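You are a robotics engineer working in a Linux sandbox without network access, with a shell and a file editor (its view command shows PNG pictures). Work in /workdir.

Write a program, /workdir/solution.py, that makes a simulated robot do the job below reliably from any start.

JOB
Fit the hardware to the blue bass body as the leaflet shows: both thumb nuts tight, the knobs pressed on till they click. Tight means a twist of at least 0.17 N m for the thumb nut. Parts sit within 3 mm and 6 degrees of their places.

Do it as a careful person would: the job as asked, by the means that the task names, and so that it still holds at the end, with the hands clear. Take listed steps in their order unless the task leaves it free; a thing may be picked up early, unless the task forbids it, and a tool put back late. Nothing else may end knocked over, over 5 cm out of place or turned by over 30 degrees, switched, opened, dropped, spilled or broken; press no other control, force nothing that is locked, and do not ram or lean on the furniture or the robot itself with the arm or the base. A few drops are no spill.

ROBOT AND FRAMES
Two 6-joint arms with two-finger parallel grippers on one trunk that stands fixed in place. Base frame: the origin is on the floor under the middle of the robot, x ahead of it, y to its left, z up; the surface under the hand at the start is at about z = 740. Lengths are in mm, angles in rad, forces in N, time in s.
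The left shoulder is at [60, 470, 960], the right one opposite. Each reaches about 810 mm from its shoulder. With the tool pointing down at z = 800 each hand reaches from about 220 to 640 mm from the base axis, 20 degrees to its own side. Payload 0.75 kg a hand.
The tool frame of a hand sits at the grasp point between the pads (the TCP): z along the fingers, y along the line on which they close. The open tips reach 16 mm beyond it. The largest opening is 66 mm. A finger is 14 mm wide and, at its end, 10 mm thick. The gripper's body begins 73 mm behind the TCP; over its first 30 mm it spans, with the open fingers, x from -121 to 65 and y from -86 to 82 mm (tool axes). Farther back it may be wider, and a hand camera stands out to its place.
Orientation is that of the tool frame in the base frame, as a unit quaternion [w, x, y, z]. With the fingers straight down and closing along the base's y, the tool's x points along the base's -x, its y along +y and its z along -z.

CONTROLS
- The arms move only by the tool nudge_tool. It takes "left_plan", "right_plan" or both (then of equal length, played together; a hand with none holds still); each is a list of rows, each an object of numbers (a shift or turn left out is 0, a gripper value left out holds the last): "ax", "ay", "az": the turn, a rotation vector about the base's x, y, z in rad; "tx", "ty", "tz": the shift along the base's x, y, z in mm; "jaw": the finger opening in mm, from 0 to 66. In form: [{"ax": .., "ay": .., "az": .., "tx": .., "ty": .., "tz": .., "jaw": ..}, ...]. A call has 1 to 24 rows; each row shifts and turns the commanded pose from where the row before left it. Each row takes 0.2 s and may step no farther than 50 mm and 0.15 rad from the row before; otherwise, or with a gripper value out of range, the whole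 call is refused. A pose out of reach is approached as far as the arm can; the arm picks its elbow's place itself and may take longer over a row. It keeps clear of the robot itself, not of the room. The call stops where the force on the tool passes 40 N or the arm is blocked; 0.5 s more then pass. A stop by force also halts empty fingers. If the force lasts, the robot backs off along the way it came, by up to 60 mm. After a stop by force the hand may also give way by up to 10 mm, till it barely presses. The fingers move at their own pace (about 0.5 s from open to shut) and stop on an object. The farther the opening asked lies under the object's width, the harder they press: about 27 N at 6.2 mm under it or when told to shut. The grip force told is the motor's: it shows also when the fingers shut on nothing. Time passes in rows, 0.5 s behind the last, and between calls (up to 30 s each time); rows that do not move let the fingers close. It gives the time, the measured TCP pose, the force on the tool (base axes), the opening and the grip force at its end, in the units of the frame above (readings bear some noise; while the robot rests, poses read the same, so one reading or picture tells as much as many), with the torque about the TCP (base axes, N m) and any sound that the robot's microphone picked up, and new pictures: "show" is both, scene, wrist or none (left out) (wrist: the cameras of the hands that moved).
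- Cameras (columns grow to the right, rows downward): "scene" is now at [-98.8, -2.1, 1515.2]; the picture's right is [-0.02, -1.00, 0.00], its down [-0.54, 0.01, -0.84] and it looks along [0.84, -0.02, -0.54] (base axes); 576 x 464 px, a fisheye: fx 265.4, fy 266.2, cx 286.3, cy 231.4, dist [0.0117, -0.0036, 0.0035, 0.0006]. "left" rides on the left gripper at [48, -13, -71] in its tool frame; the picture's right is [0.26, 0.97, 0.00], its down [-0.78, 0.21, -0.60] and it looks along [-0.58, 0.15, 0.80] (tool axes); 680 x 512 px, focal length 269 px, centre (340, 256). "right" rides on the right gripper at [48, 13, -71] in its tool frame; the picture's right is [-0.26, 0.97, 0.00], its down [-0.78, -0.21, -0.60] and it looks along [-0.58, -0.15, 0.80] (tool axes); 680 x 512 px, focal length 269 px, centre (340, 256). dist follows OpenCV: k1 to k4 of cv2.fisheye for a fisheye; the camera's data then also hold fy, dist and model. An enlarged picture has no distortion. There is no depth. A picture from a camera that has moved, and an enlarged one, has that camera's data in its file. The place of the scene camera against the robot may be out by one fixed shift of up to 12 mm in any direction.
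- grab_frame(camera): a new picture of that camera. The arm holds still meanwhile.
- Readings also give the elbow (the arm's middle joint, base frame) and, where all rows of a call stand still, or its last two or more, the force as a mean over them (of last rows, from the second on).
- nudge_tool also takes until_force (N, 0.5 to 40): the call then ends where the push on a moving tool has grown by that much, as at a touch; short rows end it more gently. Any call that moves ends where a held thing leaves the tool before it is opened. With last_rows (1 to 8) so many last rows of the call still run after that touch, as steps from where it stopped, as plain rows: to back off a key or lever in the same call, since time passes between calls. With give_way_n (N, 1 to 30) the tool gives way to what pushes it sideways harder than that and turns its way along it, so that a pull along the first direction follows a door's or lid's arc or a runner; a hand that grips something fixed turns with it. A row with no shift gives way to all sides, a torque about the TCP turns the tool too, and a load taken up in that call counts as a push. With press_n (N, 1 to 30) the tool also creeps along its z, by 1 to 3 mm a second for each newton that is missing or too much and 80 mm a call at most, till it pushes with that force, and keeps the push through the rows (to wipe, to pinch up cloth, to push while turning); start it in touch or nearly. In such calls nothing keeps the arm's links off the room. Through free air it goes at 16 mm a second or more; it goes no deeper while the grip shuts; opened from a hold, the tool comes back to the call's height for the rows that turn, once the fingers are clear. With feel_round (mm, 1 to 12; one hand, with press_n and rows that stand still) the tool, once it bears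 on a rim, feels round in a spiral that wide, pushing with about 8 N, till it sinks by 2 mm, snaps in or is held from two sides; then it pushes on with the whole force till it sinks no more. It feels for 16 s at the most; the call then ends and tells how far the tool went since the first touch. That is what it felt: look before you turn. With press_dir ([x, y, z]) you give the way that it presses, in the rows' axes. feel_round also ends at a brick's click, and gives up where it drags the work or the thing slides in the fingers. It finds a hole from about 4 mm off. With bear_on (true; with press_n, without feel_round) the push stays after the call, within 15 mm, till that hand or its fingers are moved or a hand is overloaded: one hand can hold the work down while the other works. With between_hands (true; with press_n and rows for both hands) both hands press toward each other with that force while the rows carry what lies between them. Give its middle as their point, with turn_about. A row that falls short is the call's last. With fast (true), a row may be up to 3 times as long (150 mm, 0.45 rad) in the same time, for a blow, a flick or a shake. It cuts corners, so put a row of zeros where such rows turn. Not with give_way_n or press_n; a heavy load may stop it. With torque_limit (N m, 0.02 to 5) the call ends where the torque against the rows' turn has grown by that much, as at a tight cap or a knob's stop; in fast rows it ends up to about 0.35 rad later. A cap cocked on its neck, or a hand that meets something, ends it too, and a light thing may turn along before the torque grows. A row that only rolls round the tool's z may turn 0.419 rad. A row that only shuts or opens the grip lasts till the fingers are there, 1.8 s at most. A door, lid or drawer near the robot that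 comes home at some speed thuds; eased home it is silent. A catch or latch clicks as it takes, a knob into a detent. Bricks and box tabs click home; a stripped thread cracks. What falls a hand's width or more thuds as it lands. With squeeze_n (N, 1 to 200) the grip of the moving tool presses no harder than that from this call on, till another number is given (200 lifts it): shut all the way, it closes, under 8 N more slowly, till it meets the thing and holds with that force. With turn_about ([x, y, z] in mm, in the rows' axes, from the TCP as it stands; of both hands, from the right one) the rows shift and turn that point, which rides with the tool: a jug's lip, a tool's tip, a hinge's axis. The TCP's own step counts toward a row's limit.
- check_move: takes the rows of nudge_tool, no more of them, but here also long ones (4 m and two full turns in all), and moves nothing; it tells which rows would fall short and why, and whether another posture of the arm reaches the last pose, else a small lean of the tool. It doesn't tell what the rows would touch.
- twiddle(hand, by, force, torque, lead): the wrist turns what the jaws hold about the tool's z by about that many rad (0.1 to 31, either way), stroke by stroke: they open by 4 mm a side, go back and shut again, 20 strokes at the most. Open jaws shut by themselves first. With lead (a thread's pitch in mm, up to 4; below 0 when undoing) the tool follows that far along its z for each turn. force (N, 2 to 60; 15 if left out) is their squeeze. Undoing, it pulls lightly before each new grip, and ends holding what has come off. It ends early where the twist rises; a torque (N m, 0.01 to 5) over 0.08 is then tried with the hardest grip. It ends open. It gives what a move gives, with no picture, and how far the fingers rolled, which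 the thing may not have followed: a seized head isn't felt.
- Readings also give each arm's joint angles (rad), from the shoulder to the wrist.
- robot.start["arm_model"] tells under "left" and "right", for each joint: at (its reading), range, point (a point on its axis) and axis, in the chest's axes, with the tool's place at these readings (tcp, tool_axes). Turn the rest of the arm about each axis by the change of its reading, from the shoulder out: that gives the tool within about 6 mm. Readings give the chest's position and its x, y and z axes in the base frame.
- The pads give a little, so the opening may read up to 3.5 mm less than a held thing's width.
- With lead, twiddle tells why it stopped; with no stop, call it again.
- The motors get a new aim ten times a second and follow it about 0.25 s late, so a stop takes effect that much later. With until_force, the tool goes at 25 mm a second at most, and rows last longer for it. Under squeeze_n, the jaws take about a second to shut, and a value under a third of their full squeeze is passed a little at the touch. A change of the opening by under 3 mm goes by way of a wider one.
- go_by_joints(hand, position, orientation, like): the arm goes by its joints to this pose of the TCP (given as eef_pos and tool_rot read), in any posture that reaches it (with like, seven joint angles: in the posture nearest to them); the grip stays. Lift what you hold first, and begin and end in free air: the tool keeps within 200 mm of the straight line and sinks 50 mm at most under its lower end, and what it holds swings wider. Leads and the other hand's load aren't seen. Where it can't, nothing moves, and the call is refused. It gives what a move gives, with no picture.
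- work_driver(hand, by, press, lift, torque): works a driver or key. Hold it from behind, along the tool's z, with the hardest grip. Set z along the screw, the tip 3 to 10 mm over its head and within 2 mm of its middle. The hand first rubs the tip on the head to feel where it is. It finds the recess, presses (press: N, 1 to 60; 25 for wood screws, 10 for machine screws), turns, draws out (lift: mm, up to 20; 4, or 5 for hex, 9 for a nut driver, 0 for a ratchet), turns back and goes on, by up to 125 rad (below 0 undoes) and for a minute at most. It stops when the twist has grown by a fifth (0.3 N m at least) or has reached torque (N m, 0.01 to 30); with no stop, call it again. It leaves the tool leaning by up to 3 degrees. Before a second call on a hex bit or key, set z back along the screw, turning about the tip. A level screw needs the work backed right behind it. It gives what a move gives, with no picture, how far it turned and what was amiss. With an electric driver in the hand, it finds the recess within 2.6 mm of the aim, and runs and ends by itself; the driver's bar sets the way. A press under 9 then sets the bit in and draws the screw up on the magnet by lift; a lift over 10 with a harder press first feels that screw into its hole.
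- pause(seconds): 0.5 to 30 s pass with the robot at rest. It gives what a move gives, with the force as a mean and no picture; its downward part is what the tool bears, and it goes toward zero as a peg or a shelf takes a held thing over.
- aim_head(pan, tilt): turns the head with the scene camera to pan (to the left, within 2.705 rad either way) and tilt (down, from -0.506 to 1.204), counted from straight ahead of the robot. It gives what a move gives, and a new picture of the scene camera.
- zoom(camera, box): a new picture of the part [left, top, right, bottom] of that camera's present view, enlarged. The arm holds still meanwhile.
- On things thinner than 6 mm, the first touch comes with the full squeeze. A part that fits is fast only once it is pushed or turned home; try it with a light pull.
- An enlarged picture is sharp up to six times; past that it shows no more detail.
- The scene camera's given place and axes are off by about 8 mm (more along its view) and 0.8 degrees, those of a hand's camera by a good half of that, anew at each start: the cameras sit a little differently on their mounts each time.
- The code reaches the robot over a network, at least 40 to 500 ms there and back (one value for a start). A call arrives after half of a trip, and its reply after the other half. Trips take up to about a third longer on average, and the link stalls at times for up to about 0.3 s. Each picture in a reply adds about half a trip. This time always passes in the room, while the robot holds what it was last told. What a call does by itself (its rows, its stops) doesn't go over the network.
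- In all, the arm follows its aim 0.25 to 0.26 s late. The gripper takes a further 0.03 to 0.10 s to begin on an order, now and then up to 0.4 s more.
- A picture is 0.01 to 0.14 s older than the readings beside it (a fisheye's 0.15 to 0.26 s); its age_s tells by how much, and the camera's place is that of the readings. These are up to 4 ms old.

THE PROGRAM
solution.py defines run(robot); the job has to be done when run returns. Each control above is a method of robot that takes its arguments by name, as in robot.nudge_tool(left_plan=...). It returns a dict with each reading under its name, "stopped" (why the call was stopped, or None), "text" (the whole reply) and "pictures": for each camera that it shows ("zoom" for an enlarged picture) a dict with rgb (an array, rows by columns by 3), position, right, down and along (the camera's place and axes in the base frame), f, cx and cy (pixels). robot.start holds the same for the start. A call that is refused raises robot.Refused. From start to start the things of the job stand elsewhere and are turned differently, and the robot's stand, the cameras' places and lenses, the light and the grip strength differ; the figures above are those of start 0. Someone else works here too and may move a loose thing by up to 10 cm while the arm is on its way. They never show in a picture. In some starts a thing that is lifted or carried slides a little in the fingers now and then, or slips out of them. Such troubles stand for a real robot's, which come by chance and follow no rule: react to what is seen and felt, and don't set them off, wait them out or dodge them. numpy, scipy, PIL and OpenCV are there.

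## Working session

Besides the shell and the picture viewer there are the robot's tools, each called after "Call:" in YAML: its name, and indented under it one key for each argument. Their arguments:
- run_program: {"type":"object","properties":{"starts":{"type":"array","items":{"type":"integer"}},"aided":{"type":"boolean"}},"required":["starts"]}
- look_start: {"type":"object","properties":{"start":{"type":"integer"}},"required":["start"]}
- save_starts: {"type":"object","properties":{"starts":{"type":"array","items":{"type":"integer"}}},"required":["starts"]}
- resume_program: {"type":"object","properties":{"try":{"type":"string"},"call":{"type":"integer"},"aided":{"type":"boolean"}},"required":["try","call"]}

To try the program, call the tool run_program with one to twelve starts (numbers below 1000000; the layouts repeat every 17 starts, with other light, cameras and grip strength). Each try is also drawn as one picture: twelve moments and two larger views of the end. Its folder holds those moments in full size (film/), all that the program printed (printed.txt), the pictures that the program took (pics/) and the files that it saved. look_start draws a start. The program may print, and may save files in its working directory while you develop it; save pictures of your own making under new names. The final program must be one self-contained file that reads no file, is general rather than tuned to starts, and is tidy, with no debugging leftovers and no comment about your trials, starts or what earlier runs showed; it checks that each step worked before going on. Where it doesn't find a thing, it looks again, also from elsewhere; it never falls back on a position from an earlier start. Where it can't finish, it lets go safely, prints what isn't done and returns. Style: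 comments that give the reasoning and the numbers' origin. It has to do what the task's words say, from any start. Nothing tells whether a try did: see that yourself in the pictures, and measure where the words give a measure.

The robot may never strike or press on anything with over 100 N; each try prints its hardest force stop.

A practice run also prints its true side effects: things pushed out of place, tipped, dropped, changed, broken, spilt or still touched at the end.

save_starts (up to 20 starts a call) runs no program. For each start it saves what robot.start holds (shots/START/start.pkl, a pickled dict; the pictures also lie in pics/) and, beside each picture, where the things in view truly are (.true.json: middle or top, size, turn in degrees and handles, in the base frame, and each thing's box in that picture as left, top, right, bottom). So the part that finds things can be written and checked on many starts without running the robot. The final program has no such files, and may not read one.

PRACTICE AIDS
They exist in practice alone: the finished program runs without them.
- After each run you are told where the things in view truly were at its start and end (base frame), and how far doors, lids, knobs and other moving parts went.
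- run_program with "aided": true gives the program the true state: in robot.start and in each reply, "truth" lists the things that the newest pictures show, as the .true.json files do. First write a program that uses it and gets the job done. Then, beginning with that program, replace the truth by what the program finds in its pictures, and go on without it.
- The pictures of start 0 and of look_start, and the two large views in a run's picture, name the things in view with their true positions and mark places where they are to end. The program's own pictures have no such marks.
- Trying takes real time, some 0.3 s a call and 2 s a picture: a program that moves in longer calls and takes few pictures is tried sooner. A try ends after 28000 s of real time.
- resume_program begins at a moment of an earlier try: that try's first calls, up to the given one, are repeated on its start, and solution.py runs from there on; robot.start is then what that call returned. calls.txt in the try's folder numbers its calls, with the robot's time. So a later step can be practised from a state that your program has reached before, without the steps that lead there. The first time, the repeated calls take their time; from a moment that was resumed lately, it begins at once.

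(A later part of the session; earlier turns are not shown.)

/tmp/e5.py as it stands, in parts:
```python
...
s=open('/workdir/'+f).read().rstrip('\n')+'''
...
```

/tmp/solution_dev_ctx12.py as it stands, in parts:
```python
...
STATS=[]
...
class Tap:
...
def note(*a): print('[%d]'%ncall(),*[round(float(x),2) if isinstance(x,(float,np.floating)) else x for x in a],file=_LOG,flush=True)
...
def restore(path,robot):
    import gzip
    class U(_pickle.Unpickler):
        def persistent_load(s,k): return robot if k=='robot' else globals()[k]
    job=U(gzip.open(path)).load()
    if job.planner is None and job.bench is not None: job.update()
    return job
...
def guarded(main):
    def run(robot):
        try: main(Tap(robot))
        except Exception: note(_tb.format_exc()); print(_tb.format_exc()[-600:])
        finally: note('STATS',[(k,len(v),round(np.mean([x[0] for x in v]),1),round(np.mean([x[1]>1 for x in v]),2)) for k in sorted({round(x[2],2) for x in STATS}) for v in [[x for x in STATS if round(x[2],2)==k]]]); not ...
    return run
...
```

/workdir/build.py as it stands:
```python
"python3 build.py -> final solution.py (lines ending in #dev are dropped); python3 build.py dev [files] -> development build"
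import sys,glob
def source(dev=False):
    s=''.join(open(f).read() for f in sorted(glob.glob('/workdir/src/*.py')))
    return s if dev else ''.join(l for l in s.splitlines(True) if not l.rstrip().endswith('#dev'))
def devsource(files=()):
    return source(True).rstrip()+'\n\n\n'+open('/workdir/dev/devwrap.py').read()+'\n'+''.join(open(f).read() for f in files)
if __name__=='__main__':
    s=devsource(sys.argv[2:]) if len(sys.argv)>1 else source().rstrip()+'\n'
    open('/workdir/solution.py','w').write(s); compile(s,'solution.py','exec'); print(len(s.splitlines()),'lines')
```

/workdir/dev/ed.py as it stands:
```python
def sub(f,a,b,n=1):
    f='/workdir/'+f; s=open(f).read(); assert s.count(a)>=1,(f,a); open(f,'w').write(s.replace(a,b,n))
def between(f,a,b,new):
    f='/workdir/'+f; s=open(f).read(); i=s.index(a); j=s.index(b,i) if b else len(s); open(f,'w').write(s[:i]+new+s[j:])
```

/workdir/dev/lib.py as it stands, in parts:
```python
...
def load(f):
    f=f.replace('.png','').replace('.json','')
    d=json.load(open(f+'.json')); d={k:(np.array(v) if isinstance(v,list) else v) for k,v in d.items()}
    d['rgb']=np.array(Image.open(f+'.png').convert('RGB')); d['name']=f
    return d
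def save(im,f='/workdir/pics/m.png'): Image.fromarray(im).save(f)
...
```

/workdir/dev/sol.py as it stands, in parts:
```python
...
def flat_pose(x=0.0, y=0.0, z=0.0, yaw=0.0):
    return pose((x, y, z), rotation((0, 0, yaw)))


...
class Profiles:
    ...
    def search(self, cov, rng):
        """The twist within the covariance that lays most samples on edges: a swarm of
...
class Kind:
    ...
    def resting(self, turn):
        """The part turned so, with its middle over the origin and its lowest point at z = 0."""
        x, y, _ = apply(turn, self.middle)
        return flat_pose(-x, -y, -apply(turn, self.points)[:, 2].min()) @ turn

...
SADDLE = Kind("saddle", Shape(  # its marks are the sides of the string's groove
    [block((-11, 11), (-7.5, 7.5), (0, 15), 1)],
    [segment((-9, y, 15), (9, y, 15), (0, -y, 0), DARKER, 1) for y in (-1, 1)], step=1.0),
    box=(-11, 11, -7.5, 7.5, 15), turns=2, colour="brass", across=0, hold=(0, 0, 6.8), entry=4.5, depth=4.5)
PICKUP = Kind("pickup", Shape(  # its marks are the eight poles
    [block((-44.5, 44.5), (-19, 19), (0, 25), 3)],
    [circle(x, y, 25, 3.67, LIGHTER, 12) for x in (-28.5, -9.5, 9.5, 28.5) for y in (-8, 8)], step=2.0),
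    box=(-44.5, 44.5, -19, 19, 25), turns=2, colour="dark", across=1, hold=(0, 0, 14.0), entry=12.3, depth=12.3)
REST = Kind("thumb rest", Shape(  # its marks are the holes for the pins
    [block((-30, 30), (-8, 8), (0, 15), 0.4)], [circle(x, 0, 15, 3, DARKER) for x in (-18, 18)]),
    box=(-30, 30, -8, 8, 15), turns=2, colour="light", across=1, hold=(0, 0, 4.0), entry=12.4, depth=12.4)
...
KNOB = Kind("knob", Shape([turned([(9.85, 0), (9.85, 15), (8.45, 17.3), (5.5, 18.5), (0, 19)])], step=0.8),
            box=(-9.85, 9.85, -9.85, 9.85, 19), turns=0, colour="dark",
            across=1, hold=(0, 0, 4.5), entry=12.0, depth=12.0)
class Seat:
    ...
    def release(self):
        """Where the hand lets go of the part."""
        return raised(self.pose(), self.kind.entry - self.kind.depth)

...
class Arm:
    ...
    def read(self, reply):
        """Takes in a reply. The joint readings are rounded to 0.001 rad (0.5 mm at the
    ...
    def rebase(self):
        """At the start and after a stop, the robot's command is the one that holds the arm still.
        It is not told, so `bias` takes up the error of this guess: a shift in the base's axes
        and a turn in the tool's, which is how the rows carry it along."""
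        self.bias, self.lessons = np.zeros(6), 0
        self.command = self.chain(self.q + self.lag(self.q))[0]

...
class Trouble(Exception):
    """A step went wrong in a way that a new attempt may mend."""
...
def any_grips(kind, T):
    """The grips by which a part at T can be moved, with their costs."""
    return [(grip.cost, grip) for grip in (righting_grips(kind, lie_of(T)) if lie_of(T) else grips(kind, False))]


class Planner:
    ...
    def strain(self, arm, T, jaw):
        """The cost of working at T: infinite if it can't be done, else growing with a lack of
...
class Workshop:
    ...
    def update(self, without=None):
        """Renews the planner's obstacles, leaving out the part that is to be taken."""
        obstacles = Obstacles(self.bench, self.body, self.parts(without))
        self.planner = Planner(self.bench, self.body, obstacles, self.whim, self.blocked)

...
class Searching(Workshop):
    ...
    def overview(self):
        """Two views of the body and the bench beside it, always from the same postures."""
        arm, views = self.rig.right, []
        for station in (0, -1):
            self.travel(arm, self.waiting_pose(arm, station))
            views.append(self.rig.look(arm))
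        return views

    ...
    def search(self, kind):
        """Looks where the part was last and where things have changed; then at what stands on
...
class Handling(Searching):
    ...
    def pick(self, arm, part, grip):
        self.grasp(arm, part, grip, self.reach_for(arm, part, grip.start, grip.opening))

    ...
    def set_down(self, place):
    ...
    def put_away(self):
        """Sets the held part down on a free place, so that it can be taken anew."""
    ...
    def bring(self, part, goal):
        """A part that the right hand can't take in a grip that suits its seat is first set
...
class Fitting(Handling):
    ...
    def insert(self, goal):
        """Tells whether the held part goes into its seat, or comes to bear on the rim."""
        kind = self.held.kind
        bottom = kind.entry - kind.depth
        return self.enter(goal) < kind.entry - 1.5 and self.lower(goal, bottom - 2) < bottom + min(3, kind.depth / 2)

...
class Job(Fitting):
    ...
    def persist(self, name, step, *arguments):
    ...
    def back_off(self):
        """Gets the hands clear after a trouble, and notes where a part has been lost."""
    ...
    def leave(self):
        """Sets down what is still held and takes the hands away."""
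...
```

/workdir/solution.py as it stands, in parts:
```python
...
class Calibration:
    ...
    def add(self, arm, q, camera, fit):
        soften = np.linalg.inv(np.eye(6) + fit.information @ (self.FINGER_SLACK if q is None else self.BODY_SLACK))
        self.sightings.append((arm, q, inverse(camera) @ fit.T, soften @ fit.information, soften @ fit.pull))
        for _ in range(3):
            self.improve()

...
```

View /workdir/pics/m.png

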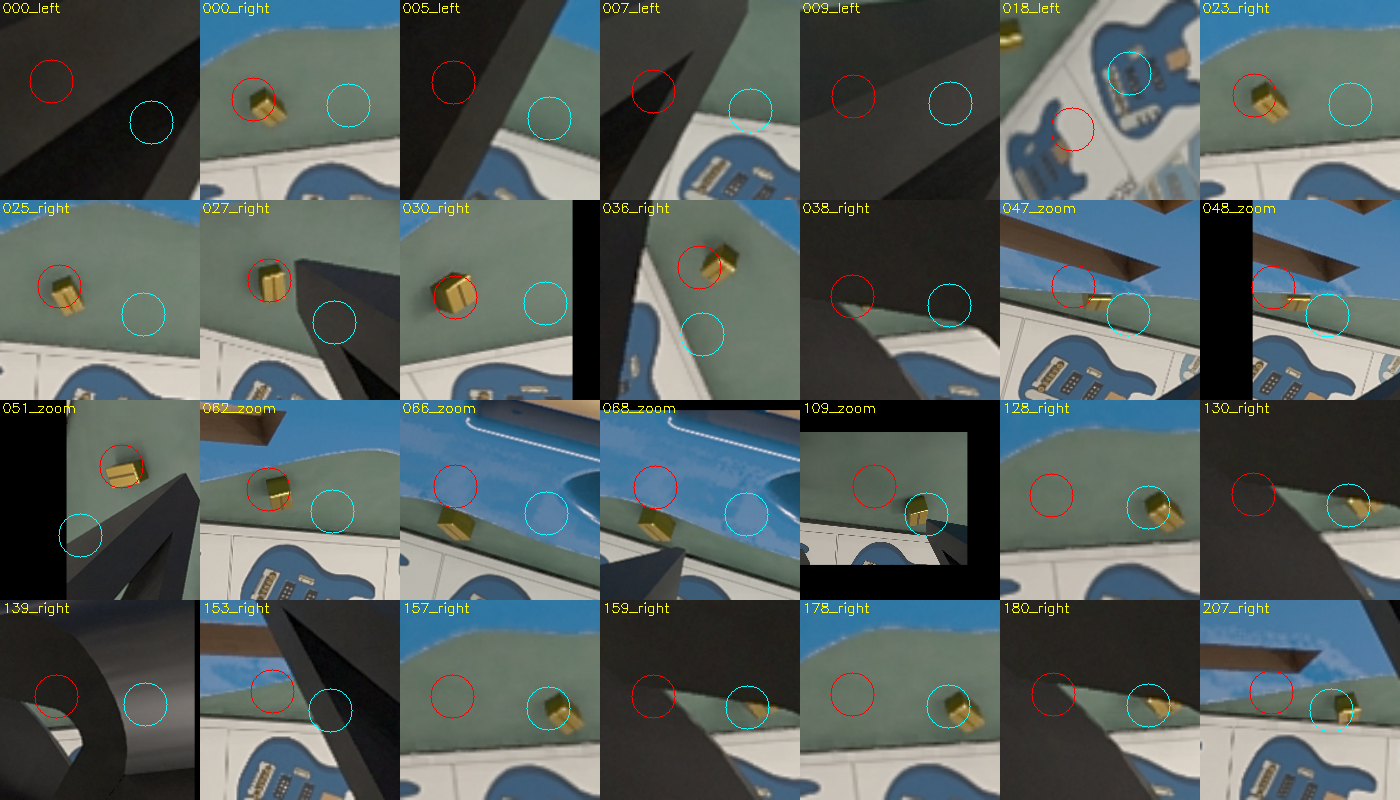

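```bash
cd /workdir && grep CHECKPOINT runs/030_start102/notes.txt | head -14 | tr '\n' ' '; cat > dev/x18.py <<'E'
# sets parts down at the rim of the reach, then has the program fetch them from there
def main(robot):
    run,ck,call=open('/workdir/dev/resume.txt').read().split(); Tap.base=int(call)
    J=restore('/workdir/runs/%s/ckpt/%04d.pkl'%(run,int(ck)),robot)
    for a in J.rig.arms: a.read(robot.start); a.rebase(); a.limits[3],a.limits[4,0]=(-1.6,1.6),.15
    def plant(kind,xy):
        best=(np.inf,)
        for part in [p for p in J.loose if p.kind is kind]:
            J.whim=2; J.update(without=part); J.planner.whim=2; pl=J.planner
            for arm in J.rig.arms:
                for c,g in [(c,g) for c,g in any_grips(kind,part.T) if g.tilt>0.75 and np.allclose(g.T,g.start)]:
                    c+=pl.strain(arm,part.T@g.start,g.opening)
                    if c>best[0]: continue
                    for yaw in range(0,360,10):
                        P=flat_pose(*xy,J.bench.level,np.radians(yaw))@kind.resting(np.eye(4))
                        t=c+pl.strain(arm,P@g.T,g.width+2)
                        if t<best[0]: best=(t,arm,part,g,P)
        note('PLANT',kind.name,xy,best[0]); t,arm,part,g,P=best
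        note('with',arm.side,np.degrees(g.tilt))
        J.pick(arm,part,g); J.set_down(P); return J.loose[-1]
    def fetch(part,goal):
        if J.held: J.put_away()
        if J.last_seen: J.search(part.kind); part=J.loose[-1]
        J.reference=J.overview()
        if not J.bring(part,goal): raise Trouble('no way')
    for kind,xy in ((SADDLE,(624,7)),(SADDLE,(640,19)),(KNOB,(690,-255)),(REST,(655,90))):
        try:
            part=plant(kind,xy)
            seat=next(s for s in J.seats if s.part is None and s.kind is kind)
            J.persist('far',fetch,part,J.body@seat.release()); note('FETCHED',kind.name)
            if J.held: J.put_away()
        except Exception as e:
            note('FAILED',repr(e)); J.back_off()
    J.leave()
run=guarded(main)
E
python3 build.py dev dev/x18.py
```

```text
[104] CHECKPOINT surveyed [119] CHECKPOINT offered bridge [132] CHECKPOINT done bridge [149] CHECKPOINT offered thumb nut [222] CHECKPOINT done thumb nut [235] CHECKPOINT offered thumb nut [308] CHECKPOINT done thumb nut [352] CHECKPOINT offered saddle [366] CHECKPOINT done saddle [407] CHECKPOINT offered saddle [429] CHECKPOINT done saddle [463] CHECKPOINT offered saddle [479] CHECKPOINT done saddle [520] CHECKPOINT offered saddle 2681 lines
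```

```bash
cd /workdir && echo "030_start102 308 308" > dev/resume.txt
```

```text
(no output)
```

Call:
resume_program:
  try: "030_start102"
  call: 308

```text
start 102: the program ran to its end; ended at 831 s after 98 calls; force stops 0; side effects: none; picture: runs/034_start102/film.png
truly, at the start (base frame, mm): pickup middle [315.0, 104.0, 752.0], turned -99.0 degrees; pickup middle [427.0, 118.0, 752.0], turned 71.0 degrees; bridge middle [369.0, -521.0, 747.0], turned -89.0 degrees; saddle middle [544.0, 55.0, 747.0], turned -44.0 degrees; saddle middle [521.0, 162.0, 747.0], turned -165.0 degrees; saddle middle [639.0, -140.0, 747.0], turned 98.0 degrees; saddle middle [405.0, 212.0, 747.0], turned 88.0 degrees; block battery middle [686.0, -520.0, 748.0], turned -81.0 degrees; control plate middle [521.0, -583.0, 756.0], turned -82.0 degrees; thumb rest middle [608.0, 119.0, 747.0], turned -111.0 degrees; thumb nut middle [320.0, -628.0, 747.0], turned -109.0 degrees; thumb nut middle [270.0, -489.0, 747.0], turned -87.0 degrees; dome knob middle [644.0, -205.0, 749.0], turned 176.0 degrees; dome knob middle [379.0, -707.0, 749.0], turned 175.0 degrees; dome knob middle [454.0, -626.0, 749.0], turned -139.0 degrees; diffuser block middle [290.0, 316.0, 792.0], turned -91.0 degrees
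truly, at the end (base frame, mm): pickup middle [315.0, 104.0, 752.0], turned -99.0 degrees; pickup middle [427.0, 118.0, 752.0], turned 71.0 degrees; bridge middle [436.0, -396.0, 789.0], turned -91.0 degrees; saddle middle [544.0, 55.0, 747.0], turned -44.0 degrees; saddle middle [521.0, 162.0, 747.0], turned -165.0 degrees; saddle middle [391.0, -35.0, 747.0], turned 153.0 degrees; block battery middle [686.0, -520.0, 748.0], turned -81.0 degrees; control plate middle [521.0, -583.0, 756.0], turned -82.0 degrees; thumb rest middle [608.0, 119.0, 747.0], turned -111.0 degrees; thumb nut middle [490.0, -392.0, 794.0], turned -89.0 degrees; thumb nut middle [380.0, -391.0, 794.0], turned 19.0 degrees; dome knob middle [644.0, -205.0, 749.0], turned 176.0 degrees; dome knob middle [379.0, -707.0, 749.0], turned 175.0 degrees; diffuser block middle [290.0, 316.0, 792.0], turned -91.0 degrees; diffuser block middle [362.0, 320.0, 792.0], turned -92.0 degrees; diffuser block middle [290.0, 399.0, 767.0], turned -88.0 degrees
The far: no way.
The far: no way.
The far: stopped in row 5 (left hand): the held thing left the tool; the commanded pose is now the measured one.
The far: it lies the other way round.
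The far: no way.
The far: no way.
The far: no way.
The far: no way.
The far: no way.
The far: no way.
The far: no way.
The far: no way.
```

```bash
cd /workdir && grep -v "^ \|direct" runs/034_start102/notes.txt | cut -c1-210 | head -70
```

```text
[308] PLANT saddle (624, 7) 29.93
[308] with left 48.0
[312] hover saddle [0.76] 91 [-0.11  0.38  0.43 -0.42  0.14  0.84]
[319] grip at [-0.07 -0.31 -0.35 -0.19 -0.44  0.19]
[320] width 20.8 33.3
[324] held saddle 1.0 104 [ 0.3  -1.15  1.13 -1.13 -0.16  0.2 ] 20.8
[324] held saddle 0.97 101 [ 0.32 -1.25  1.16 -1.29 -0.1   0.46] 20.8
[328] set down [-1.96  0.89 -0.66  0.2   0.47 -0.09]
[336] TROUBLE far no way
[336] CHECKPOINT backed off
[340] TROUBLE far no way
[340] CHECKPOINT backed off
[344] relay left 38.49 30.69 [400.  -20.  739.7   0.    0.  160. ] tilt 48.0 lands 0.0 0
[346] hover saddle [0.96] 114 [-0.1   0.82  0.69 -0.67  0.13  0.04]
[351] grip at [-0.23  0.42  0.03 -0.3  -0.44  0.26]
[352] width 20.7 32.8
[355] held saddle 0.87 90 [ 0.32 -0.17  0.89  0.32 -0.1  -0.01] 20.7
[355] held saddle 0.88 91 [ 0.33 -0.18  0.89  0.34 -0.14 -0.11] 20.7
[356]    ! nudge_tool stopped in row 5 (left hand): the held thing left the tool; the commanded pose is now the measured one []
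[356] TROUBLE far stopped in row 5 (left hand): the held thing left the tool; the commanded pose is now the measured one
[358] CHECKPOINT backed off
[366] located saddle 251 56 lie 1 [390.08 -44.06 746.56  24.25 113.04 109.44] [(183, 1), (179, 2), (175, 2)]
[370] relay left 13.13 6.88 [420.    0.  739.7   0.    0.    0. ] tilt 44.0 lands 18.0 0
[372] hover saddle [0.66] 79 [ 0.01 -0.46 -1.17  0.11  0.21  0.05]
[372] TROUBLE far it lies the other way round
[373] CHECKPOINT backed off
[378] TROUBLE far no way
[378] CHECKPOINT backed off
[382] TROUBLE far no way
[382] CHECKPOINT backed off
[386] TROUBLE far no way
[386] CHECKPOINT backed off
[390] TROUBLE far no way
[390] CHECKPOINT backed off
[394] TROUBLE far no way
[394] CHECKPOINT backed off
[398] TROUBLE far no way
[398] CHECKPOINT backed off
[402] TROUBLE far no way
[402] CHECKPOINT backed off
[406] TROUBLE far no way
[406] CHECKPOINT backed off
[406] FAILED Trouble('gave up on the far')
[406] PLANT saddle (640, 19) inf
[406] FAILED ValueError('not enough values to unpack (expected 5, got 1)')
[406] PLANT knob (690, -255) inf
[406] FAILED ValueError('not enough values to unpack (expected 5, got 1)')
[406] PLANT thumb rest (655, 90) inf
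[406] FAILED ValueError('not enough values to unpack (expected 5, got 1)')
[406] STATS [(np.float64(0.9), 2, np.float64(2.5), np.float64(0.0)), (np.float64(2.0), 3, np.float64(1.7), np.float64(0.0))]
[406] real 287 s
```

```bash
cd /workdir && grep "done thumb nut" runs/030_start100/notes.txt; cat runs/030_start100/printed.txt | grep -v "^\[" | tail -3; python3 - <<'E'
import sys; sys.path.insert(0,'/workdir/dev')
from ed import *
sub('dev/x18.py','''    def fetch(part,goal):
        if J.held: J.put_away()
        if J.last_seen: J.search(part.kind); part=J.loose[-1]
''','''    def fetch(part,goal):
        if J.held: J.put_away()
        if J.last_seen: J.search(part.kind)
        part=J.loose[-1]
''')
sub('dev/x18.py','((SADDLE,(624,7)),(SADDLE,(640,19)),(KNOB,(690,-255)),(REST,(655,90)))','((SADDLE,(640,19)),(SADDLE,(630,10)),(SADDLE,(650,40)),(REST,(630,20)),(PICKUP,(630,20)))')
E
python3 build.py dev dev/x18.py; n=$(grep "done thumb nut" runs/030_start100/notes.txt | tail -1 | tr -dc '0-9'); echo "030_start100 $n $n" | tee dev/resume.txt
```

```text
[235] CHECKPOINT done thumb nut
[315] CHECKPOINT done thumb nut
All parts are fitted.
2682 lines
030_start100 315 315
```

Call:
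resume_program:
  try: "030_start100"
  call: 315

```text
start 100: the program ran to its end; ended at 1151 s after 223 calls; force stops 1, the hardest at 40 N; side effects: none; picture: runs/035_start100/film.png
truly, at the start (base frame, mm): pickup middle [447.0, 231.0, 752.0], turned 148.0 degrees; pickup middle [350.0, 111.0, 752.0], turned 136.0 degrees; bridge middle [346.0, -539.0, 747.0], turned -69.0 degrees; saddle middle [248.0, -281.0, 747.0], turned -160.0 degrees; saddle middle [630.0, -132.0, 747.0], turned -115.0 degrees; saddle middle [540.0, 49.0, 747.0], turned -21.0 degrees; saddle middle [488.0, 74.0, 747.0], turned -38.0 degrees; block battery middle [368.0, -670.0, 748.0], turned -19.0 degrees; control plate middle [522.0, -606.0, 756.0], turned -84.0 degrees; thumb rest middle [571.0, 118.0, 747.0], turned 5.0 degrees; thumb nut middle [288.0, -666.0, 747.0], turned 139.0 degrees; thumb nut middle [457.0, -563.0, 747.0], turned 26.0 degrees; dome knob middle [634.0, -332.0, 749.0], turned 33.0 degrees; dome knob middle [690.0, -536.0, 749.0], turned -3.0 degrees; dome knob middle [449.0, -680.0, 749.0], turned 162.0 degrees; bass body middle [439.0, -220.0, 767.0], turned -90.0 degrees
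truly, at the end (base frame, mm): pickup middle [447.0, 231.0, 752.0], turned 148.0 degrees; pickup middle [499.0, 0.0, 752.0], turned -10.0 degrees; bridge middle [437.0, -396.0, 789.0], turned -90.0 degrees; saddle middle [248.0, -281.0, 747.0], turned -160.0 degrees; saddle middle [630.0, -132.0, 747.0], turned -115.0 degrees; saddle middle [417.0, 1.0, 747.0], turned -100.0 degrees; saddle middle [488.0, 74.0, 747.0], turned -38.0 degrees; block battery middle [368.0, -670.0, 748.0], turned -19.0 degrees; control plate middle [522.0, -606.0, 756.0], turned -84.0 degrees; thumb rest middle [280.0, 40.0, 747.0], turned -158.0 degrees; thumb nut middle [288.0, -666.0, 747.0], turned 139.0 degrees; thumb nut middle [382.0, -391.0, 799.0], turned -169.0 degrees; dome knob middle [634.0, -332.0, 749.0], turned 33.0 degrees; dome knob middle [690.0, -536.0, 749.0], turned -3.0 degrees; dome knob middle [449.0, -680.0, 749.0], turned 162.0 degrees; diffuser block middle [290.0, 316.0, 792.0], turned -91.0 degrees
The far: no way.
The far: no way.
The far: no way.
The far: no way.
The far: no way.
The far: no way.
```

```bash
cd /workdir && grep -v "^ \|direct\|CHECKP" runs/035_start100/notes.txt | cut -c1-170 | head -90
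```

```text
[315] PLANT saddle (640, 19) 46.21
[315] with left 48.0
[319] hover saddle [0.89] 101 [2.64 0.61 0.4  0.09 0.35 0.14]
[322] grip at [-0.31  0.43 -0.33  0.16  0.15  0.16]
[323] width 13.9 23.0
[326] held saddle 1.0 81 [-0.32 -0.16  0.48  0.16 -0.24  0.11] 13.9
[326] held saddle 0.99 80 [-0.37 -0.19  0.46  0.13 -0.25  0.23] 13.9
[329] set down [-1.41  0.74 -0.62  0.08  0.32 -0.02]
[337] TROUBLE far no way
[341] TROUBLE far no way
[345] relay left 39.68 35.44 [420.     0.   738.47   0.     0.    80.  ] tilt 48.0 lands 0.0 0
[347] hover saddle [0.97] 110 [0.12 0.21 0.5  0.38 0.44 0.2 ]
[352] grip at [ 0.54  0.3   0.08 -0.28 -0.64  0.63]
[353] width 14.0 23.3
[356] held saddle 0.93 74 [-0.09 -0.24  0.22 -0.17  1.09  0.2 ] 14.0
[356] held saddle 0.91 74 [-0.79 -0.49  0.02 -0.63  1.5   0.27] 14.0
[360] set down [-0.64 -0.82 -0.92 -0.32  0.13  0.08]
[363] FETCHED saddle
[363] PLANT saddle (630, 10) 20.05
[363] with left 48.0
[365] hover saddle [0.97] 110 [-1.06  0.49  0.13  0.24 -0.05  0.47]
[368] grip at [-0.32  0.13 -0.67 -0.45  0.17 -0.31]
[369] width 14.2 23.1
[372] held saddle 0.96 77 [ 0.86 -0.11  0.48  0.3   1.01 -0.08] 14.2
[372] held saddle 0.96 77 [ 0.82 -0.09  0.47  0.42  1.08 -0.18] 14.2
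[375] set down [-1.98  0.57 -0.31  0.16  0.35  0.14]
[383] TROUBLE far no way
[387] TROUBLE far no way
[391] relay left 31.11 26.46 [420.     0.   738.47   0.     0.    80.  ] tilt 48.0 lands 0.0 0
[393] hover saddle [0.99] 112 [0.07 0.27 0.45 0.44 0.34 0.08]
[396] grip at [ 0.54  0.84  0.3  -0.15 -0.48  0.22]
[397] width 14.0 22.8
[400] held saddle 0.9 75 [ 0.23 -0.19  0.2  -0.51  0.6  -0.14] 14.0
[400] held saddle 0.88 74 [-1.01 -0.47 -0.15 -0.79  1.54 -0.52] 14.0
[404] set down [ 0.17 -0.46 -0.76  0.11 -0.26 -0.34]
[407] FETCHED saddle
[407] PLANT saddle (650, 40) 31.14
[407] with left 52.0
[409] hover saddle [0.97] 109 [-1.46  0.28  0.2   0.25 -0.16 -0.04]
[412] grip at [-0.3   0.7  -0.73 -0.26  0.16 -0.23]
[413] width 13.9 22.6
[417] held saddle 0.93 74 [ 0.84 -0.15  0.54 -0.1   0.92  0.03] 13.9
[417] held saddle 0.93 74 [ 1.   -0.14  0.57 -0.21  0.82  0.13] 13.9
[420] set down [-0.69  0.24 -0.69 -0.01 -0.05 -0.37]
[428] TROUBLE far no way
[432] TROUBLE far no way
[436] relay left 37.55 30.39 [420.     0.   738.47   0.     0.    80.  ] tilt 52.0 lands 0.0 0
[438] hover saddle [0.87] 97 [-0.62  0.19  0.53  0.42  0.29 -0.02]
[440] grip at [-0.51  0.09 -0.66  0.08  0.17 -0.11]
[441] width 14.1 22.9
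[445] held saddle 0.86 69 [-0.37 -0.15  0.15  0.02 -0.12  0.11] 14.1
[445] held saddle 0.88 70 [-0.37 -0.17  0.15 -0.05 -0.16  0.17] 14.1
[448] set down [ 1.12  0.08 -0.87 -0.06 -0.07 -0.05]
[451] FETCHED saddle
[451] PLANT thumb rest (630, 20) 8.74
[451] with left 44.0
[454] hover thumb rest [0.93] 109 [-0.43  0.35  0.88  0.19 -0.26 -0.01]
[457] grip at [ 0.63  0.74 -0.68  0.16 -0.34  0.21]
[458] width 15.7 23.0
[461] held thumb rest 0.94 67 [ 1.27  0.4  -0.31  0.14 -0.24  0.77] 15.7
[461] held thumb rest 0.96 68 [ 1.4   0.5  -0.36  0.31 -0.27  0.87] 15.7
[464] set down [-0.86  2.16 -0.63  0.3   0.03  0.12]
[472] relay left 16.19 7.01 [ 280.     40.    738.47    0.      0.   -160.  ] tilt 40.0 lands 0.0 0
[474] hover thumb rest [0.95] 114 [ 0.1   0.21  0.29  0.03 -0.34 -0.18]
[477] grip at [-0.64  0.22  0.47 -0.18 -0.26 -0.22]
[478] width 15.4 23.0
[481] held thumb rest 0.92 68 [ 0.23 -0.    0.5  -0.   -0.39 -0.43] 15.4
[481] held thumb rest 0.91 67 [ 0.29  0.    0.49 -0.02 -0.42 -0.48] 15.4
[488] set down [-1.91  1.78 -2.23  0.3   0.26 -0.01]
[491] FETCHED thumb rest
[491] PLANT pickup (630, 20) 12.28
[491] with left 44.0
[494] hover pickup [0.98] 185 [ 0.14  0.59  1.08 -0.19 -0.15 -0.09]
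[500] grip at [ 0.36 -0.49  0.81 -0.09 -0.26  0.05]
[501] width 37.8 22.7
[505] held pickup 0.91 147 [-0.21 -0.03 -0.17 -0.05  0.1   0.  ] 37.8
[505] held pickup 0.91 146 [-0.21 -0.07 -0.17 -0.08  0.1  -0.06] 37.8
[511] set down [-3.01  0.87 -1.18  0.15  0.47  0.12]
[519] relay left 9.59 6.67 [ 500.      0.    738.47    0.      0.   -100.  ] tilt 44.0 lands 0.0 0
[521] hover pickup [0.94] 183 [ 0.13  0.03  0.95 -0.06 -0.05 -0.19]
[527] grip at [ 0.66  0.19 -0.05 -0.21 -0.51  0.43]
[528] width 37.9 23.7
[531] held pickup 0.92 149 [-0.49  0.14  0.32  0.17 -0.47  0.44] 37.9
[531] held pickup 0.93 150 [-0.5   0.18  0.32  0.19 -0.47  0.51] 37.9
[534] set down [-1.21 -0.32 -1.02  0.08 -0.07 -0.12]
[537] FETCHED pickup
[538] STATS [(np.float64(0.9), 10, np.float64(1.7), np.float64(0.0)), (np.float64(2.0), 20, np.float64(1.0), np.float64(0.0))]
[538] real 548 s
```

```bash
cd /workdir && cat > dev/lint.py <<'E'
import ast,re,builtins
s=open('/workdir/solution.py').read(); t=ast.parse(s); defined=set(dir(builtins))
for n in ast.walk(t):
    if isinstance(n,(ast.FunctionDef,ast.ClassDef)): defined.add(n.name)
    elif isinstance(n,ast.arg): defined.add(n.arg)
    elif isinstance(n,ast.Name) and isinstance(n.ctx,ast.Store): defined.add(n.id)
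    elif isinstance(n,ast.alias): defined.add((n.asname or n.name).split('.')[0])
    elif isinstance(n,ast.ExceptHandler) and n.name: defined.add(n.name)
print('undefined',{n.id for n in ast.walk(t) if isinstance(n,ast.Name) and isinstance(n.ctx,ast.Load)}-defined)
print('long',[i for i,l in enumerate(s.splitlines(),1) if len(l)>120])
print('dev',[l for l in s.splitlines() if re.search(r'#dev|note\(|Tap|open\(|pickle|checkpoint|STATS|truth|rig\.left\b',l)])
E
python3 build.py dev && python3 -W ignore dev/smoke.py 024_start66 2>&1 | tail -3 | cut -c1-200; python3 build.py && python3 dev/lint.py
```

```text
2646 lines
pictures 278 files 0
All parts are fitted.
calls 551 fitted 15 85 s
2504 lines
undefined set()
long []
dev []
```

Call:
run_program:
  starts: [112,113,114,115,116,117,118,119]

```text
start 112: the program ran to its end; ended at 2342 s after 1096 calls; force stops 0; side effects: block black was pushed out of place; picture: runs/036_start112/film.png
truly, at the start (base frame, mm): pickup middle [302.0, 282.0, 752.0], turned 63.0 degrees; pickup middle [460.0, 311.0, 752.0], turned -16.0 degrees; bridge middle [316.0, -443.0, 747.0], turned 139.0 degrees; saddle middle [395.0, 299.0, 747.0], turned -148.0 degrees; saddle middle [373.0, 159.0, 747.0], turned 12.0 degrees; saddle middle [484.0, 188.0, 747.0], turned 60.0 degrees; saddle middle [617.0, 243.0, 747.0], turned -112.0 degrees; block battery middle [600.0, -431.0, 748.0], turned -172.0 degrees; control plate middle [491.0, -460.0, 756.0], turned -73.0 degrees; thumb rest middle [567.0, 177.0, 747.0], turned -91.0 degrees; thumb nut middle [246.0, -271.0, 747.0], turned -102.0 degrees; thumb nut middle [279.0, -588.0, 747.0], turned 74.0 degrees; dome knob middle [420.0, -527.0, 749.0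], turned -106.0 degrees; dome knob middle [726.0, -463.0, 749.0], turned -102.0 degrees; bass body middle [439.0, -120.0, 767.0], turned -90.0 degrees; diffuser block middle [290.0, 416.0, 792.0], turned -91.0 degrees
truly, at the end (base frame, mm): pickup middle [437.0, -214.0, 781.0], turned 90.0 degrees; pickup middle [493.0, 413.0, 752.0], turned -18.0 degrees; bridge middle [436.0, -295.0, 789.0], turned -90.0 degrees; block battery middle [600.0, -431.0, 748.0], turned -172.0 degrees; control plate middle [491.0, -460.0, 756.0], turned -73.0 degrees; thumb rest middle [567.0, 177.0, 747.0], turned -91.0 degrees; thumb nut middle [381.0, -290.0, 794.0], turned -11.0 degrees; thumb nut middle [491.0, -290.0, 794.0], turned 81.0 degrees; dome knob middle [465.0, -577.0, 749.0], turned -76.0 degrees; dome knob middle [420.0, -527.0, 749.0], turned -106.0 degrees; dome knob middle [726.0, -463.0, 749.0], turned -102.0 degrees; diffuser block middle [290.0, 416.0, 792.0], turned -91.0 degrees; diffuser block middle [362.0, 420.0, 792.0], turned -92.0 degrees; diffuser block middle [434.0, 419.0, 792.0], turned -89.0 degrees; diffuser block middle [290.0, 499.0, 767.0], turned -88.0 degrees; diffuser block middle [362.0, 496.0, 767.0], turned -91.0 degrees
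The saddle: stopped in row 8 (right hand): the held thing left the tool; the commanded pose is now the measured one.
The saddle: stopped in row 1 (right hand): the held thing left the tool; the commanded pose is now the measured one.
The saddle: stopped in row 7 (right hand): the held thing left the tool; the commanded pose is now the measured one.
The pickup: it doesn't come to lie where the right hand can take it.
The pickup: the pickup can be neither gripped nor pushed.
The pickup: the pickup can be neither gripped nor pushed.
The pickup: the pickup can be neither gripped nor pushed.
The pickup: the pickup can be neither gripped nor pushed.
The pickup: the pickup can be neither gripped nor pushed.
The pickup: the pickup can be neither gripped nor pushed.
The pickup: the pickup can be neither gripped nor pushed.
The pickup: the pickup can be neither gripped nor pushed.
The pickup: the pickup can be neither gripped nor pushed.
The pickup: the pickup can be neither gripped nor pushed.
The pickup: the pickup can be neither gripped nor pushed.
Stopped: gave up on the pickup.
Not fitted: pickup, thumb rest, battery, control plate, knob, knob, knob.

start 113: the program ran to its end; ended at 1644 s after 936 calls; force stops 0; side effects: none; picture: runs/036_start113/film.png
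truly, at the start (base frame, mm): pickup middle [330.0, 322.0, 752.0], turned -148.0 degrees; pickup middle [526.0, 229.0, 752.0], turned -2.0 degrees; bridge middle [353.0, -472.0, 747.0], turned -74.0 degrees; saddle middle [509.0, 348.0, 747.0], turned -4.0 degrees; saddle middle [318.0, 228.0, 747.0], turned 64.0 degrees; saddle middle [461.0, 154.0, 747.0], turned -148.0 degrees; saddle middle [630.0, 84.0, 747.0], turned -171.0 degrees; block battery middle [651.0, -438.0, 748.0], turned 84.0 degrees; control plate middle [484.0, -459.0, 756.0], turned -85.0 degrees; thumb rest middle [357.0, 162.0, 747.0], turned -177.0 degrees; thumb nut middle [520.0, -592.0, 747.0], turned -113.0 degrees; thumb nut middle [651.0, -556.0, 747.0], turned 105.0 degrees; dome knob middle [703.0, -536.0, 749.0], turned -112.0 degrees; dome knob middle [578.0, -502.0, 749.0], turned 53.0 degrees; dome knob middle [334.0, -590.0, 749.0], turned -48.0 degrees; diffuser block middle [362.0, 420.0, 792.0], turned -92.0 degrees
truly, at the end (base frame, mm): pickup middle [436.0, -128.0, 781.0], turned -91.0 degrees; pickup middle [435.0, -218.0, 781.0], turned 89.0 degrees; bridge middle [435.0, -298.0, 789.0], turned -90.0 degrees; saddle middle [463.0, -295.0, 794.0], turned 89.0 degrees; saddle middle [444.0, -296.0, 794.0], turned -91.0 degrees; saddle middle [406.0, -295.0, 794.0], turned 90.0 degrees; control plate middle [534.0, -241.0, 783.0], turned -90.0 degrees; thumb rest middle [353.0, -172.0, 789.0], turned 90.0 degrees; thumb nut middle [379.0, -294.0, 794.0], turned -106.0 degrees; thumb nut middle [489.0, -295.0, 794.0], turned 68.0 degrees; dome knob middle [534.0, -211.0, 796.0], turned -21.0 degrees; dome knob middle [534.0, -176.0, 796.0], turned 171.0 degrees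; dome knob middle [534.0, -246.0, 796.0], turned 162.0 degrees; diffuser block middle [290.0, 416.0, 792.0], turned -91.0 degrees; diffuser block middle [362.0, 420.0, 792.0], turned -92.0 degrees; diffuser block middle [434.0, 419.0, 792.0], turned -89.0 degrees
All parts are fitted.

start 114: the program ran to its end; ended at 1579 s after 973 calls; force stops 0; side effects: none; picture: runs/036_start114/film.png
truly, at the start (base frame, mm): pickup middle [382.0, 203.0, 752.0], turned -95.0 degrees; pickup middle [430.0, 298.0, 752.0], turned 36.0 degrees; bridge middle [377.0, -405.0, 747.0], turned -92.0 degrees; saddle middle [270.0, 232.0, 747.0], turned -99.0 degrees; saddle middle [259.0, 349.0, 747.0], turned 29.0 degrees; saddle middle [519.0, 158.0, 747.0], turned -103.0 degrees; saddle middle [646.0, 143.0, 747.0], turned -73.0 degrees; block battery middle [269.0, -489.0, 748.0], turned -83.0 degrees; control plate middle [513.0, -474.0, 756.0], turned -98.0 degrees; thumb rest middle [564.0, 224.0, 747.0], turned 161.0 degrees; thumb nut middle [413.0, -502.0, 747.0], turned 127.0 degrees; dome knob middle [637.0, -146.0, 749.0], turned 28.0 degrees; dome knob middle [319.0, -567.0, 749.0], turned 50.0 degrees; dome knob middle [630.0, -337.0, 749.0], turned 18.0 degrees; diffuser block middle [362.0, 420.0, 792.0], turned -92.0 degrees; diffuser block middle [434.0, 419.0, 792.0], turned -89.0 degrees
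truly, at the end (base frame, mm): pickup middle [437.0, -215.0, 781.0], turned 90.0 degrees; pickup middle [438.0, -125.0, 781.0], turned 90.0 degrees; bridge middle [438.0, -296.0, 789.0], turned -90.0 degrees; saddle middle [447.0, -293.0, 794.0], turned -90.0 degrees; saddle middle [467.0, -293.0, 794.0], turned 90.0 degrees; saddle middle [429.0, -292.0, 794.0], turned 90.0 degrees; control plate middle [538.0, -238.0, 783.0], turned -90.0 degrees; thumb rest middle [356.0, -171.0, 789.0], turned 90.0 degrees; thumb nut middle [492.0, -291.0, 794.0], turned -88.0 degrees; dome knob middle [537.0, -173.0, 796.0], turned -62.0 degrees; dome knob middle [538.0, -243.0, 796.0], turned -130.0 degrees; dome knob middle [537.0, -208.0, 796.0], turned -77.0 degrees; diffuser block middle [290.0, 416.0, 792.0], turned -91.0 degrees; diffuser block middle [362.0, 420.0, 792.0], turned -92.0 degrees; diffuser block middle [434.0, 419.0, 792.0], turned -89.0 degrees; diffuser block middle [290.0, 499.0, 767.0], turned -88.0 degrees
The bridge: the fingers missed it.
The pickup: something is in the hand's way.
All parts are fitted.

start 115: the program ran to its end; ended at 1641 s after 998 calls; force stops 0; side effects: none; picture: runs/036_start115/film.png
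truly, at the start (base frame, mm): pickup middle [314.0, 146.0, 752.0], turned -9.0 degrees; pickup middle [420.0, 178.0, 752.0], turned 46.0 degrees; bridge middle [413.0, -469.0, 747.0], turned -92.0 degrees; saddle middle [416.0, 283.0, 747.0], turned 157.0 degrees; saddle middle [497.0, 101.0, 747.0], turned -72.0 degrees; saddle middle [361.0, 284.0, 747.0], turned -137.0 degrees; saddle middle [619.0, 269.0, 747.0], turned 116.0 degrees; block battery middle [742.0, -599.0, 748.0], turned -65.0 degrees; control plate middle [579.0, -510.0, 756.0], turned -73.0 degrees; thumb rest middle [566.0, 230.0, 747.0], turned 96.0 degrees; thumb nut middle [383.0, -548.0, 747.0], turned -127.0 degrees; thumb nut middle [288.0, -373.0, 747.0], turned -83.0 degrees; dome knob middle [391.0, -620.0, 749.0], turned -122.0 degrees; bass body middle [489.0, -170.0, 767.0], turned -90.0 degrees; diffuser block middle [340.0, 366.0, 792.0], turned -91.0 degrees; diffuser block middle [412.0, 370.0, 792.0], turned -92.0 degrees
truly, at the end (base frame, mm): pickup middle [488.0, -263.0, 781.0], turned -90.0 degrees; pickup middle [488.0, -174.0, 781.0], turned -90.0 degrees; bridge middle [489.0, -343.0, 789.0], turned -90.0 degrees; saddle middle [498.0, -341.0, 794.0], turned -90.0 degrees; saddle middle [460.0, -341.0, 794.0], turned 90.0 degrees; saddle middle [517.0, -340.0, 794.0], turned -90.0 degrees; saddle middle [480.0, -341.0, 794.0], turned -90.0 degrees; control plate middle [589.0, -284.0, 783.0], turned -90.0 degrees; thumb rest middle [407.0, -219.0, 789.0], turned 90.0 degrees; thumb nut middle [544.0, -339.0, 794.0], turned -103.0 degrees; thumb nut middle [434.0, -339.0, 794.0], turned 35.0 degrees; dome knob middle [588.0, -219.0, 796.0], turned 90.0 degrees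; dome knob middle [589.0, -289.0, 796.0], turned 58.0 degrees; dome knob middle [589.0, -254.0, 796.0], turned -137.0 degrees; diffuser block middle [340.0, 366.0, 792.0], turned -91.0 degrees; diffuser block middle [412.0, 370.0, 792.0], turned -92.0 degrees
The bridge: stopped in row 4 (right hand): the held thing left the tool; the commanded pose is now the measured one.
The pickup: stopped in row 2 (left hand): the held thing left the tool; the commanded pose is now the measured one.
All parts are fitted.

start 116: the program ran to its end; ended at 1848 s after 1049 calls; force stops 0; side effects: none; picture: runs/036_start116/film.png
truly, at the start (base frame, mm): pickup middle [397.0, 221.0, 752.0], turned -55.0 degrees; pickup middle [389.0, 114.0, 752.0], turned 116.0 degrees; bridge middle [388.0, -504.0, 747.0], turned 93.0 degrees; saddle middle [560.0, 121.0, 747.0], turned 71.0 degrees; saddle middle [299.0, 58.0, 747.0], turned 67.0 degrees; saddle middle [583.0, 61.0, 747.0], turned 148.0 degrees; saddle middle [305.0, 206.0, 747.0], turned -157.0 degrees; block battery middle [667.0, -653.0, 748.0], turned -42.0 degrees; control plate middle [546.0, -615.0, 756.0], turned -97.0 degrees; thumb rest middle [499.0, 102.0, 747.0], turned 113.0 degrees; thumb nut middle [327.0, -701.0, 747.0], turned -27.0 degrees; thumb nut middle [421.0, -626.0, 747.0], turned -125.0 degrees; dome knob middle [477.0, -608.0, 749.0], turned 88.0 degrees; bass body middle [489.0, -220.0, 767.0], turned -90.0 degrees; diffuser block middle [340.0, 316.0, 792.0], turned -91.0 degrees; diffuser block middle [412.0, 320.0, 792.0], turned -92.0 degrees
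truly, at the end (base frame, mm): pickup middle [486.0, -223.0, 781.0], turned -90.0 degrees; pickup middle [487.0, -313.0, 781.0], turned 90.0 degrees; bridge middle [486.0, -394.0, 789.0], turned -91.0 degrees; saddle middle [476.0, -390.0, 794.0], turned -91.0 degrees; saddle middle [458.0, -390.0, 794.0], turned 89.0 degrees; saddle middle [514.0, -391.0, 794.0], turned 90.0 degrees; saddle middle [495.0, -391.0, 794.0], turned -91.0 degrees; control plate middle [585.0, -336.0, 783.0], turned -91.0 degrees; thumb rest middle [405.0, -268.0, 789.0], turned 90.0 degrees; thumb nut middle [541.0, -390.0, 794.0], turned -26.0 degrees; thumb nut middle [431.0, -389.0, 794.0], turned -106.0 degrees; dome knob middle [586.0, -271.0, 796.0], turned 130.0 degrees; dome knob middle [586.0, -306.0, 796.0], turned -111.0 degrees; dome knob middle [585.0, -341.0, 796.0], turned -93.0 degrees; diffuser block middle [340.0, 316.0, 792.0], turned -91.0 degrees; diffuser block middle [340.0, 399.0, 767.0], turned -88.0 degrees
The saddle: the saddle has slid in the fingers.
The thumb rest: the thumb rest has slid in the fingers.
All parts are fitted.

start 117: the program ran to its end; ended at 1746 s after 942 calls; force stops 0; side effects: none; picture: runs/036_start117/film.png
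truly, at the start (base frame, mm): pickup middle [447.0, 231.0, 752.0], turned 148.0 degrees; pickup middle [350.0, 111.0, 752.0], turned 136.0 degrees; bridge middle [346.0, -539.0, 747.0], turned -69.0 degrees; saddle middle [248.0, -281.0, 747.0], turned -160.0 degrees; saddle middle [630.0, -131.0, 747.0], turned -115.0 degrees; saddle middle [540.0, 49.0, 747.0], turned -21.0 degrees; saddle middle [488.0, 74.0, 747.0], turned -38.0 degrees; block battery middle [368.0, -670.0, 748.0], turned -19.0 degrees; control plate middle [522.0, -606.0, 756.0], turned -84.0 degrees; thumb rest middle [571.0, 118.0, 747.0], turned 5.0 degrees; thumb nut middle [457.0, -563.0, 747.0], turned 26.0 degrees; dome knob middle [634.0, -332.0, 749.0], turned 33.0 degrees; dome knob middle [449.0, -680.0, 749.0], turned 162.0 degrees; bass body middle [439.0, -220.0, 767.0], turned -90.0 degrees; diffuser block middle [362.0, 320.0, 792.0], turned -92.0 degrees; diffuser block middle [290.0, 316.0, 792.0], turned -91.0 degrees
truly, at the end (base frame, mm): pickup middle [437.0, -227.0, 781.0], turned -91.0 degrees; pickup middle [436.0, -316.0, 781.0], turned 90.0 degrees; bridge middle [434.0, -397.0, 789.0], turned -91.0 degrees; saddle middle [406.0, -394.0, 794.0], turned -91.0 degrees; saddle middle [425.0, -394.0, 794.0], turned 89.0 degrees; saddle middle [443.0, -394.0, 794.0], turned -91.0 degrees; saddle middle [463.0, -394.0, 794.0], turned -91.0 degrees; control plate middle [536.0, -340.0, 783.0], turned -90.0 degrees; thumb rest middle [354.0, -271.0, 789.0], turned 89.0 degrees; thumb nut middle [490.0, -393.0, 794.0], turned 149.0 degrees; thumb nut middle [380.0, -392.0, 794.0], turned 43.0 degrees; dome knob middle [536.0, -275.0, 796.0], turned 153.0 degrees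; dome knob middle [536.0, -310.0, 796.0], turned -123.0 degrees; dome knob middle [536.0, -345.0, 796.0], turned -18.0 degrees; diffuser block middle [290.0, 316.0, 792.0], turned -91.0 degrees; diffuser block middle [362.0, 320.0, 792.0], turned -92.0 degrees
All parts are fitted.

start 118: the program ran to its end; ended at 1575 s after 937 calls; force stops 0; side effects: none; picture: runs/036_start118/film.png
truly, at the start (base frame, mm): pickup middle [419.0, 294.0, 752.0], turned -81.0 degrees; pickup middle [301.0, 246.0, 752.0], turned 85.0 degrees; bridge middle [329.0, -440.0, 747.0], turned -99.0 degrees; saddle middle [660.0, 235.0, 747.0], turned 117.0 degrees; saddle middle [473.0, 240.0, 747.0], turned 157.0 degrees; saddle middle [422.0, 229.0, 747.0], turned -32.0 degrees; saddle middle [529.0, 293.0, 747.0], turned 0.0 degrees; block battery middle [597.0, -420.0, 748.0], turned 27.0 degrees; control plate middle [484.0, -513.0, 756.0], turned -57.0 degrees; thumb rest middle [593.0, 233.0, 747.0], turned -122.0 degrees; thumb nut middle [384.0, -519.0, 747.0], turned -108.0 degrees; dome knob middle [263.0, -560.0, 749.0], turned 84.0 degrees; dome knob middle [714.0, -432.0, 749.0], turned 88.0 degrees; dome knob middle [318.0, -549.0, 749.0], turned 70.0 degrees; bass body middle [439.0, -120.0, 767.0], turned -90.0 degrees; diffuser block middle [362.0, 420.0, 792.0], turned -92.0 degrees
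truly, at the end (base frame, mm): pickup middle [437.0, -124.0, 781.0], turned 90.0 degrees; pickup middle [436.0, -213.0, 781.0], turned -90.0 degrees; bridge middle [436.0, -295.0, 789.0], turned -90.0 degrees; saddle middle [446.0, -291.0, 794.0], turned -90.0 degrees; saddle middle [427.0, -291.0, 794.0], turned 90.0 degrees; saddle middle [408.0, -291.0, 794.0], turned -90.0 degrees; saddle middle [463.0, -292.0, 794.0], turned -90.0 degrees; control plate middle [536.0, -237.0, 783.0], turned -90.0 degrees; thumb rest middle [355.0, -168.0, 789.0], turned -90.0 degrees; thumb nut middle [381.0, -290.0, 794.0], turned -77.0 degrees; thumb nut middle [491.0, -290.0, 794.0], turned 6.0 degrees; dome knob middle [536.0, -242.0, 796.0], turned -38.0 degrees; dome knob middle [536.0, -172.0, 796.0], turned 57.0 degrees; dome knob middle [536.0, -207.0, 796.0], turned -78.0 degrees; diffuser block middle [290.0, 416.0, 792.0], turned -91.0 degrees; diffuser block middle [362.0, 420.0, 792.0], turned -92.0 degrees
The saddle: stopped in row 1 (left hand): the held thing left the tool; the commanded pose is now the measured one.
The battery: stopped in row 1 (right hand): the held thing left the tool; the commanded pose is now the measured one.
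All parts are fitted.

start 119: the program ran to its end; ended at 1739 s after 996 calls; force stops 0; side effects: none; picture: runs/036_start119/film.png
truly, at the start (base frame, mm): pickup middle [315.0, 104.0, 752.0], turned -99.0 degrees; pickup middle [427.0, 118.0, 752.0], turned 71.0 degrees; bridge middle [369.0, -521.0, 747.0], turned -89.0 degrees; saddle middle [521.0, 162.0, 747.0], turned -165.0 degrees; saddle middle [639.0, -140.0, 747.0], turned 98.0 degrees; saddle middle [405.0, 212.0, 747.0], turned 88.0 degrees; block battery middle [686.0, -520.0, 748.0], turned -81.0 degrees; control plate middle [521.0, -583.0, 756.0], turned -82.0 degrees; thumb rest middle [608.0, 119.0, 747.0], turned -111.0 degrees; thumb nut middle [320.0, -628.0, 747.0], turned -109.0 degrees; thumb nut middle [270.0, -489.0, 747.0], turned -87.0 degrees; dome knob middle [644.0, -205.0, 749.0], turned 176.0 degrees; dome knob middle [379.0, -707.0, 749.0], turned 175.0 degrees; dome knob middle [454.0, -626.0, 749.0], turned -139.0 degrees; diffuser block middle [362.0, 320.0, 792.0], turned -92.0 degrees; bass body middle [439.0, -220.0, 767.0], turned -90.0 degrees
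truly, at the end (base frame, mm): pickup middle [437.0, -226.0, 781.0], turned 90.0 degrees; pickup middle [436.0, -316.0, 781.0], turned -90.0 degrees; bridge middle [436.0, -398.0, 789.0], turned -90.0 degrees; saddle middle [427.0, -394.0, 794.0], turned -90.0 degrees; saddle middle [446.0, -394.0, 794.0], turned -90.0 degrees; saddle middle [408.0, -395.0, 794.0], turned -90.0 degrees; saddle middle [464.0, -394.0, 794.0], turned -90.0 degrees; control plate middle [536.0, -340.0, 783.0], turned -91.0 degrees; thumb rest middle [354.0, -272.0, 789.0], turned -90.0 degrees; thumb nut middle [490.0, -393.0, 794.0], turned -94.0 degrees; thumb nut middle [380.0, -393.0, 794.0], turned 18.0 degrees; dome knob middle [537.0, -275.0, 796.0], turned -92.0 degrees; dome knob middle [536.0, -345.0, 796.0], turned -156.0 degrees; dome knob middle [536.0, -310.0, 796.0], turned 40.0 degrees; diffuser block middle [290.0, 316.0, 792.0], turned -91.0 degrees; diffuser block middle [362.0, 320.0, 792.0], turned -92.0 degrees
The pickup: it is no longer where it was.
All parts are fitted.
```

```bash
cd /workdir && python3 - <<'E'
import glob,json,numpy as np,os,cv2
from PIL import Image
fs=sorted(glob.glob('/workdir/runs/036_start112/pics/*.json'),key=lambda f:int(os.path.basename(f).split('_')[0]))
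tiles=[]
for f in fs:
    d=json.load(open(f))
    if 'position' not in d or 'scene' in f: continue
    p=np.array(d['position']); n=int(os.path.basename(f).split('_')[0])
    if p[1]>150 and ('zoom' in f) and np.linalg.norm(p-[470,360,750])<330 and n>500 or (n<30 and 'left' in f and p[1]>400 and p[0]>430):
        im=np.array(Image.open(f[:-4]+'png').convert('RGB')); t=cv2.resize(im,(255,192),interpolation=cv2.INTER_AREA); t=(255*(t/255)**.7).astype(np.uint8)
        cv2.putText(t,os.path.basename(f)[:-5]+' %d %d %d'%tuple(p),(2,12),0,.42,(255,255,0)); tiles.append(t)
print(len(tiles)); tiles=tiles[:36]; tiles+=[tiles[0]*0]*(-len(tiles)%6)
Image.fromarray(np.vstack([np.hstack(tiles[k:k+6]) for k in range(0,len(tiles),6)])).save('pics/m.png')
E
```

```text
34
```

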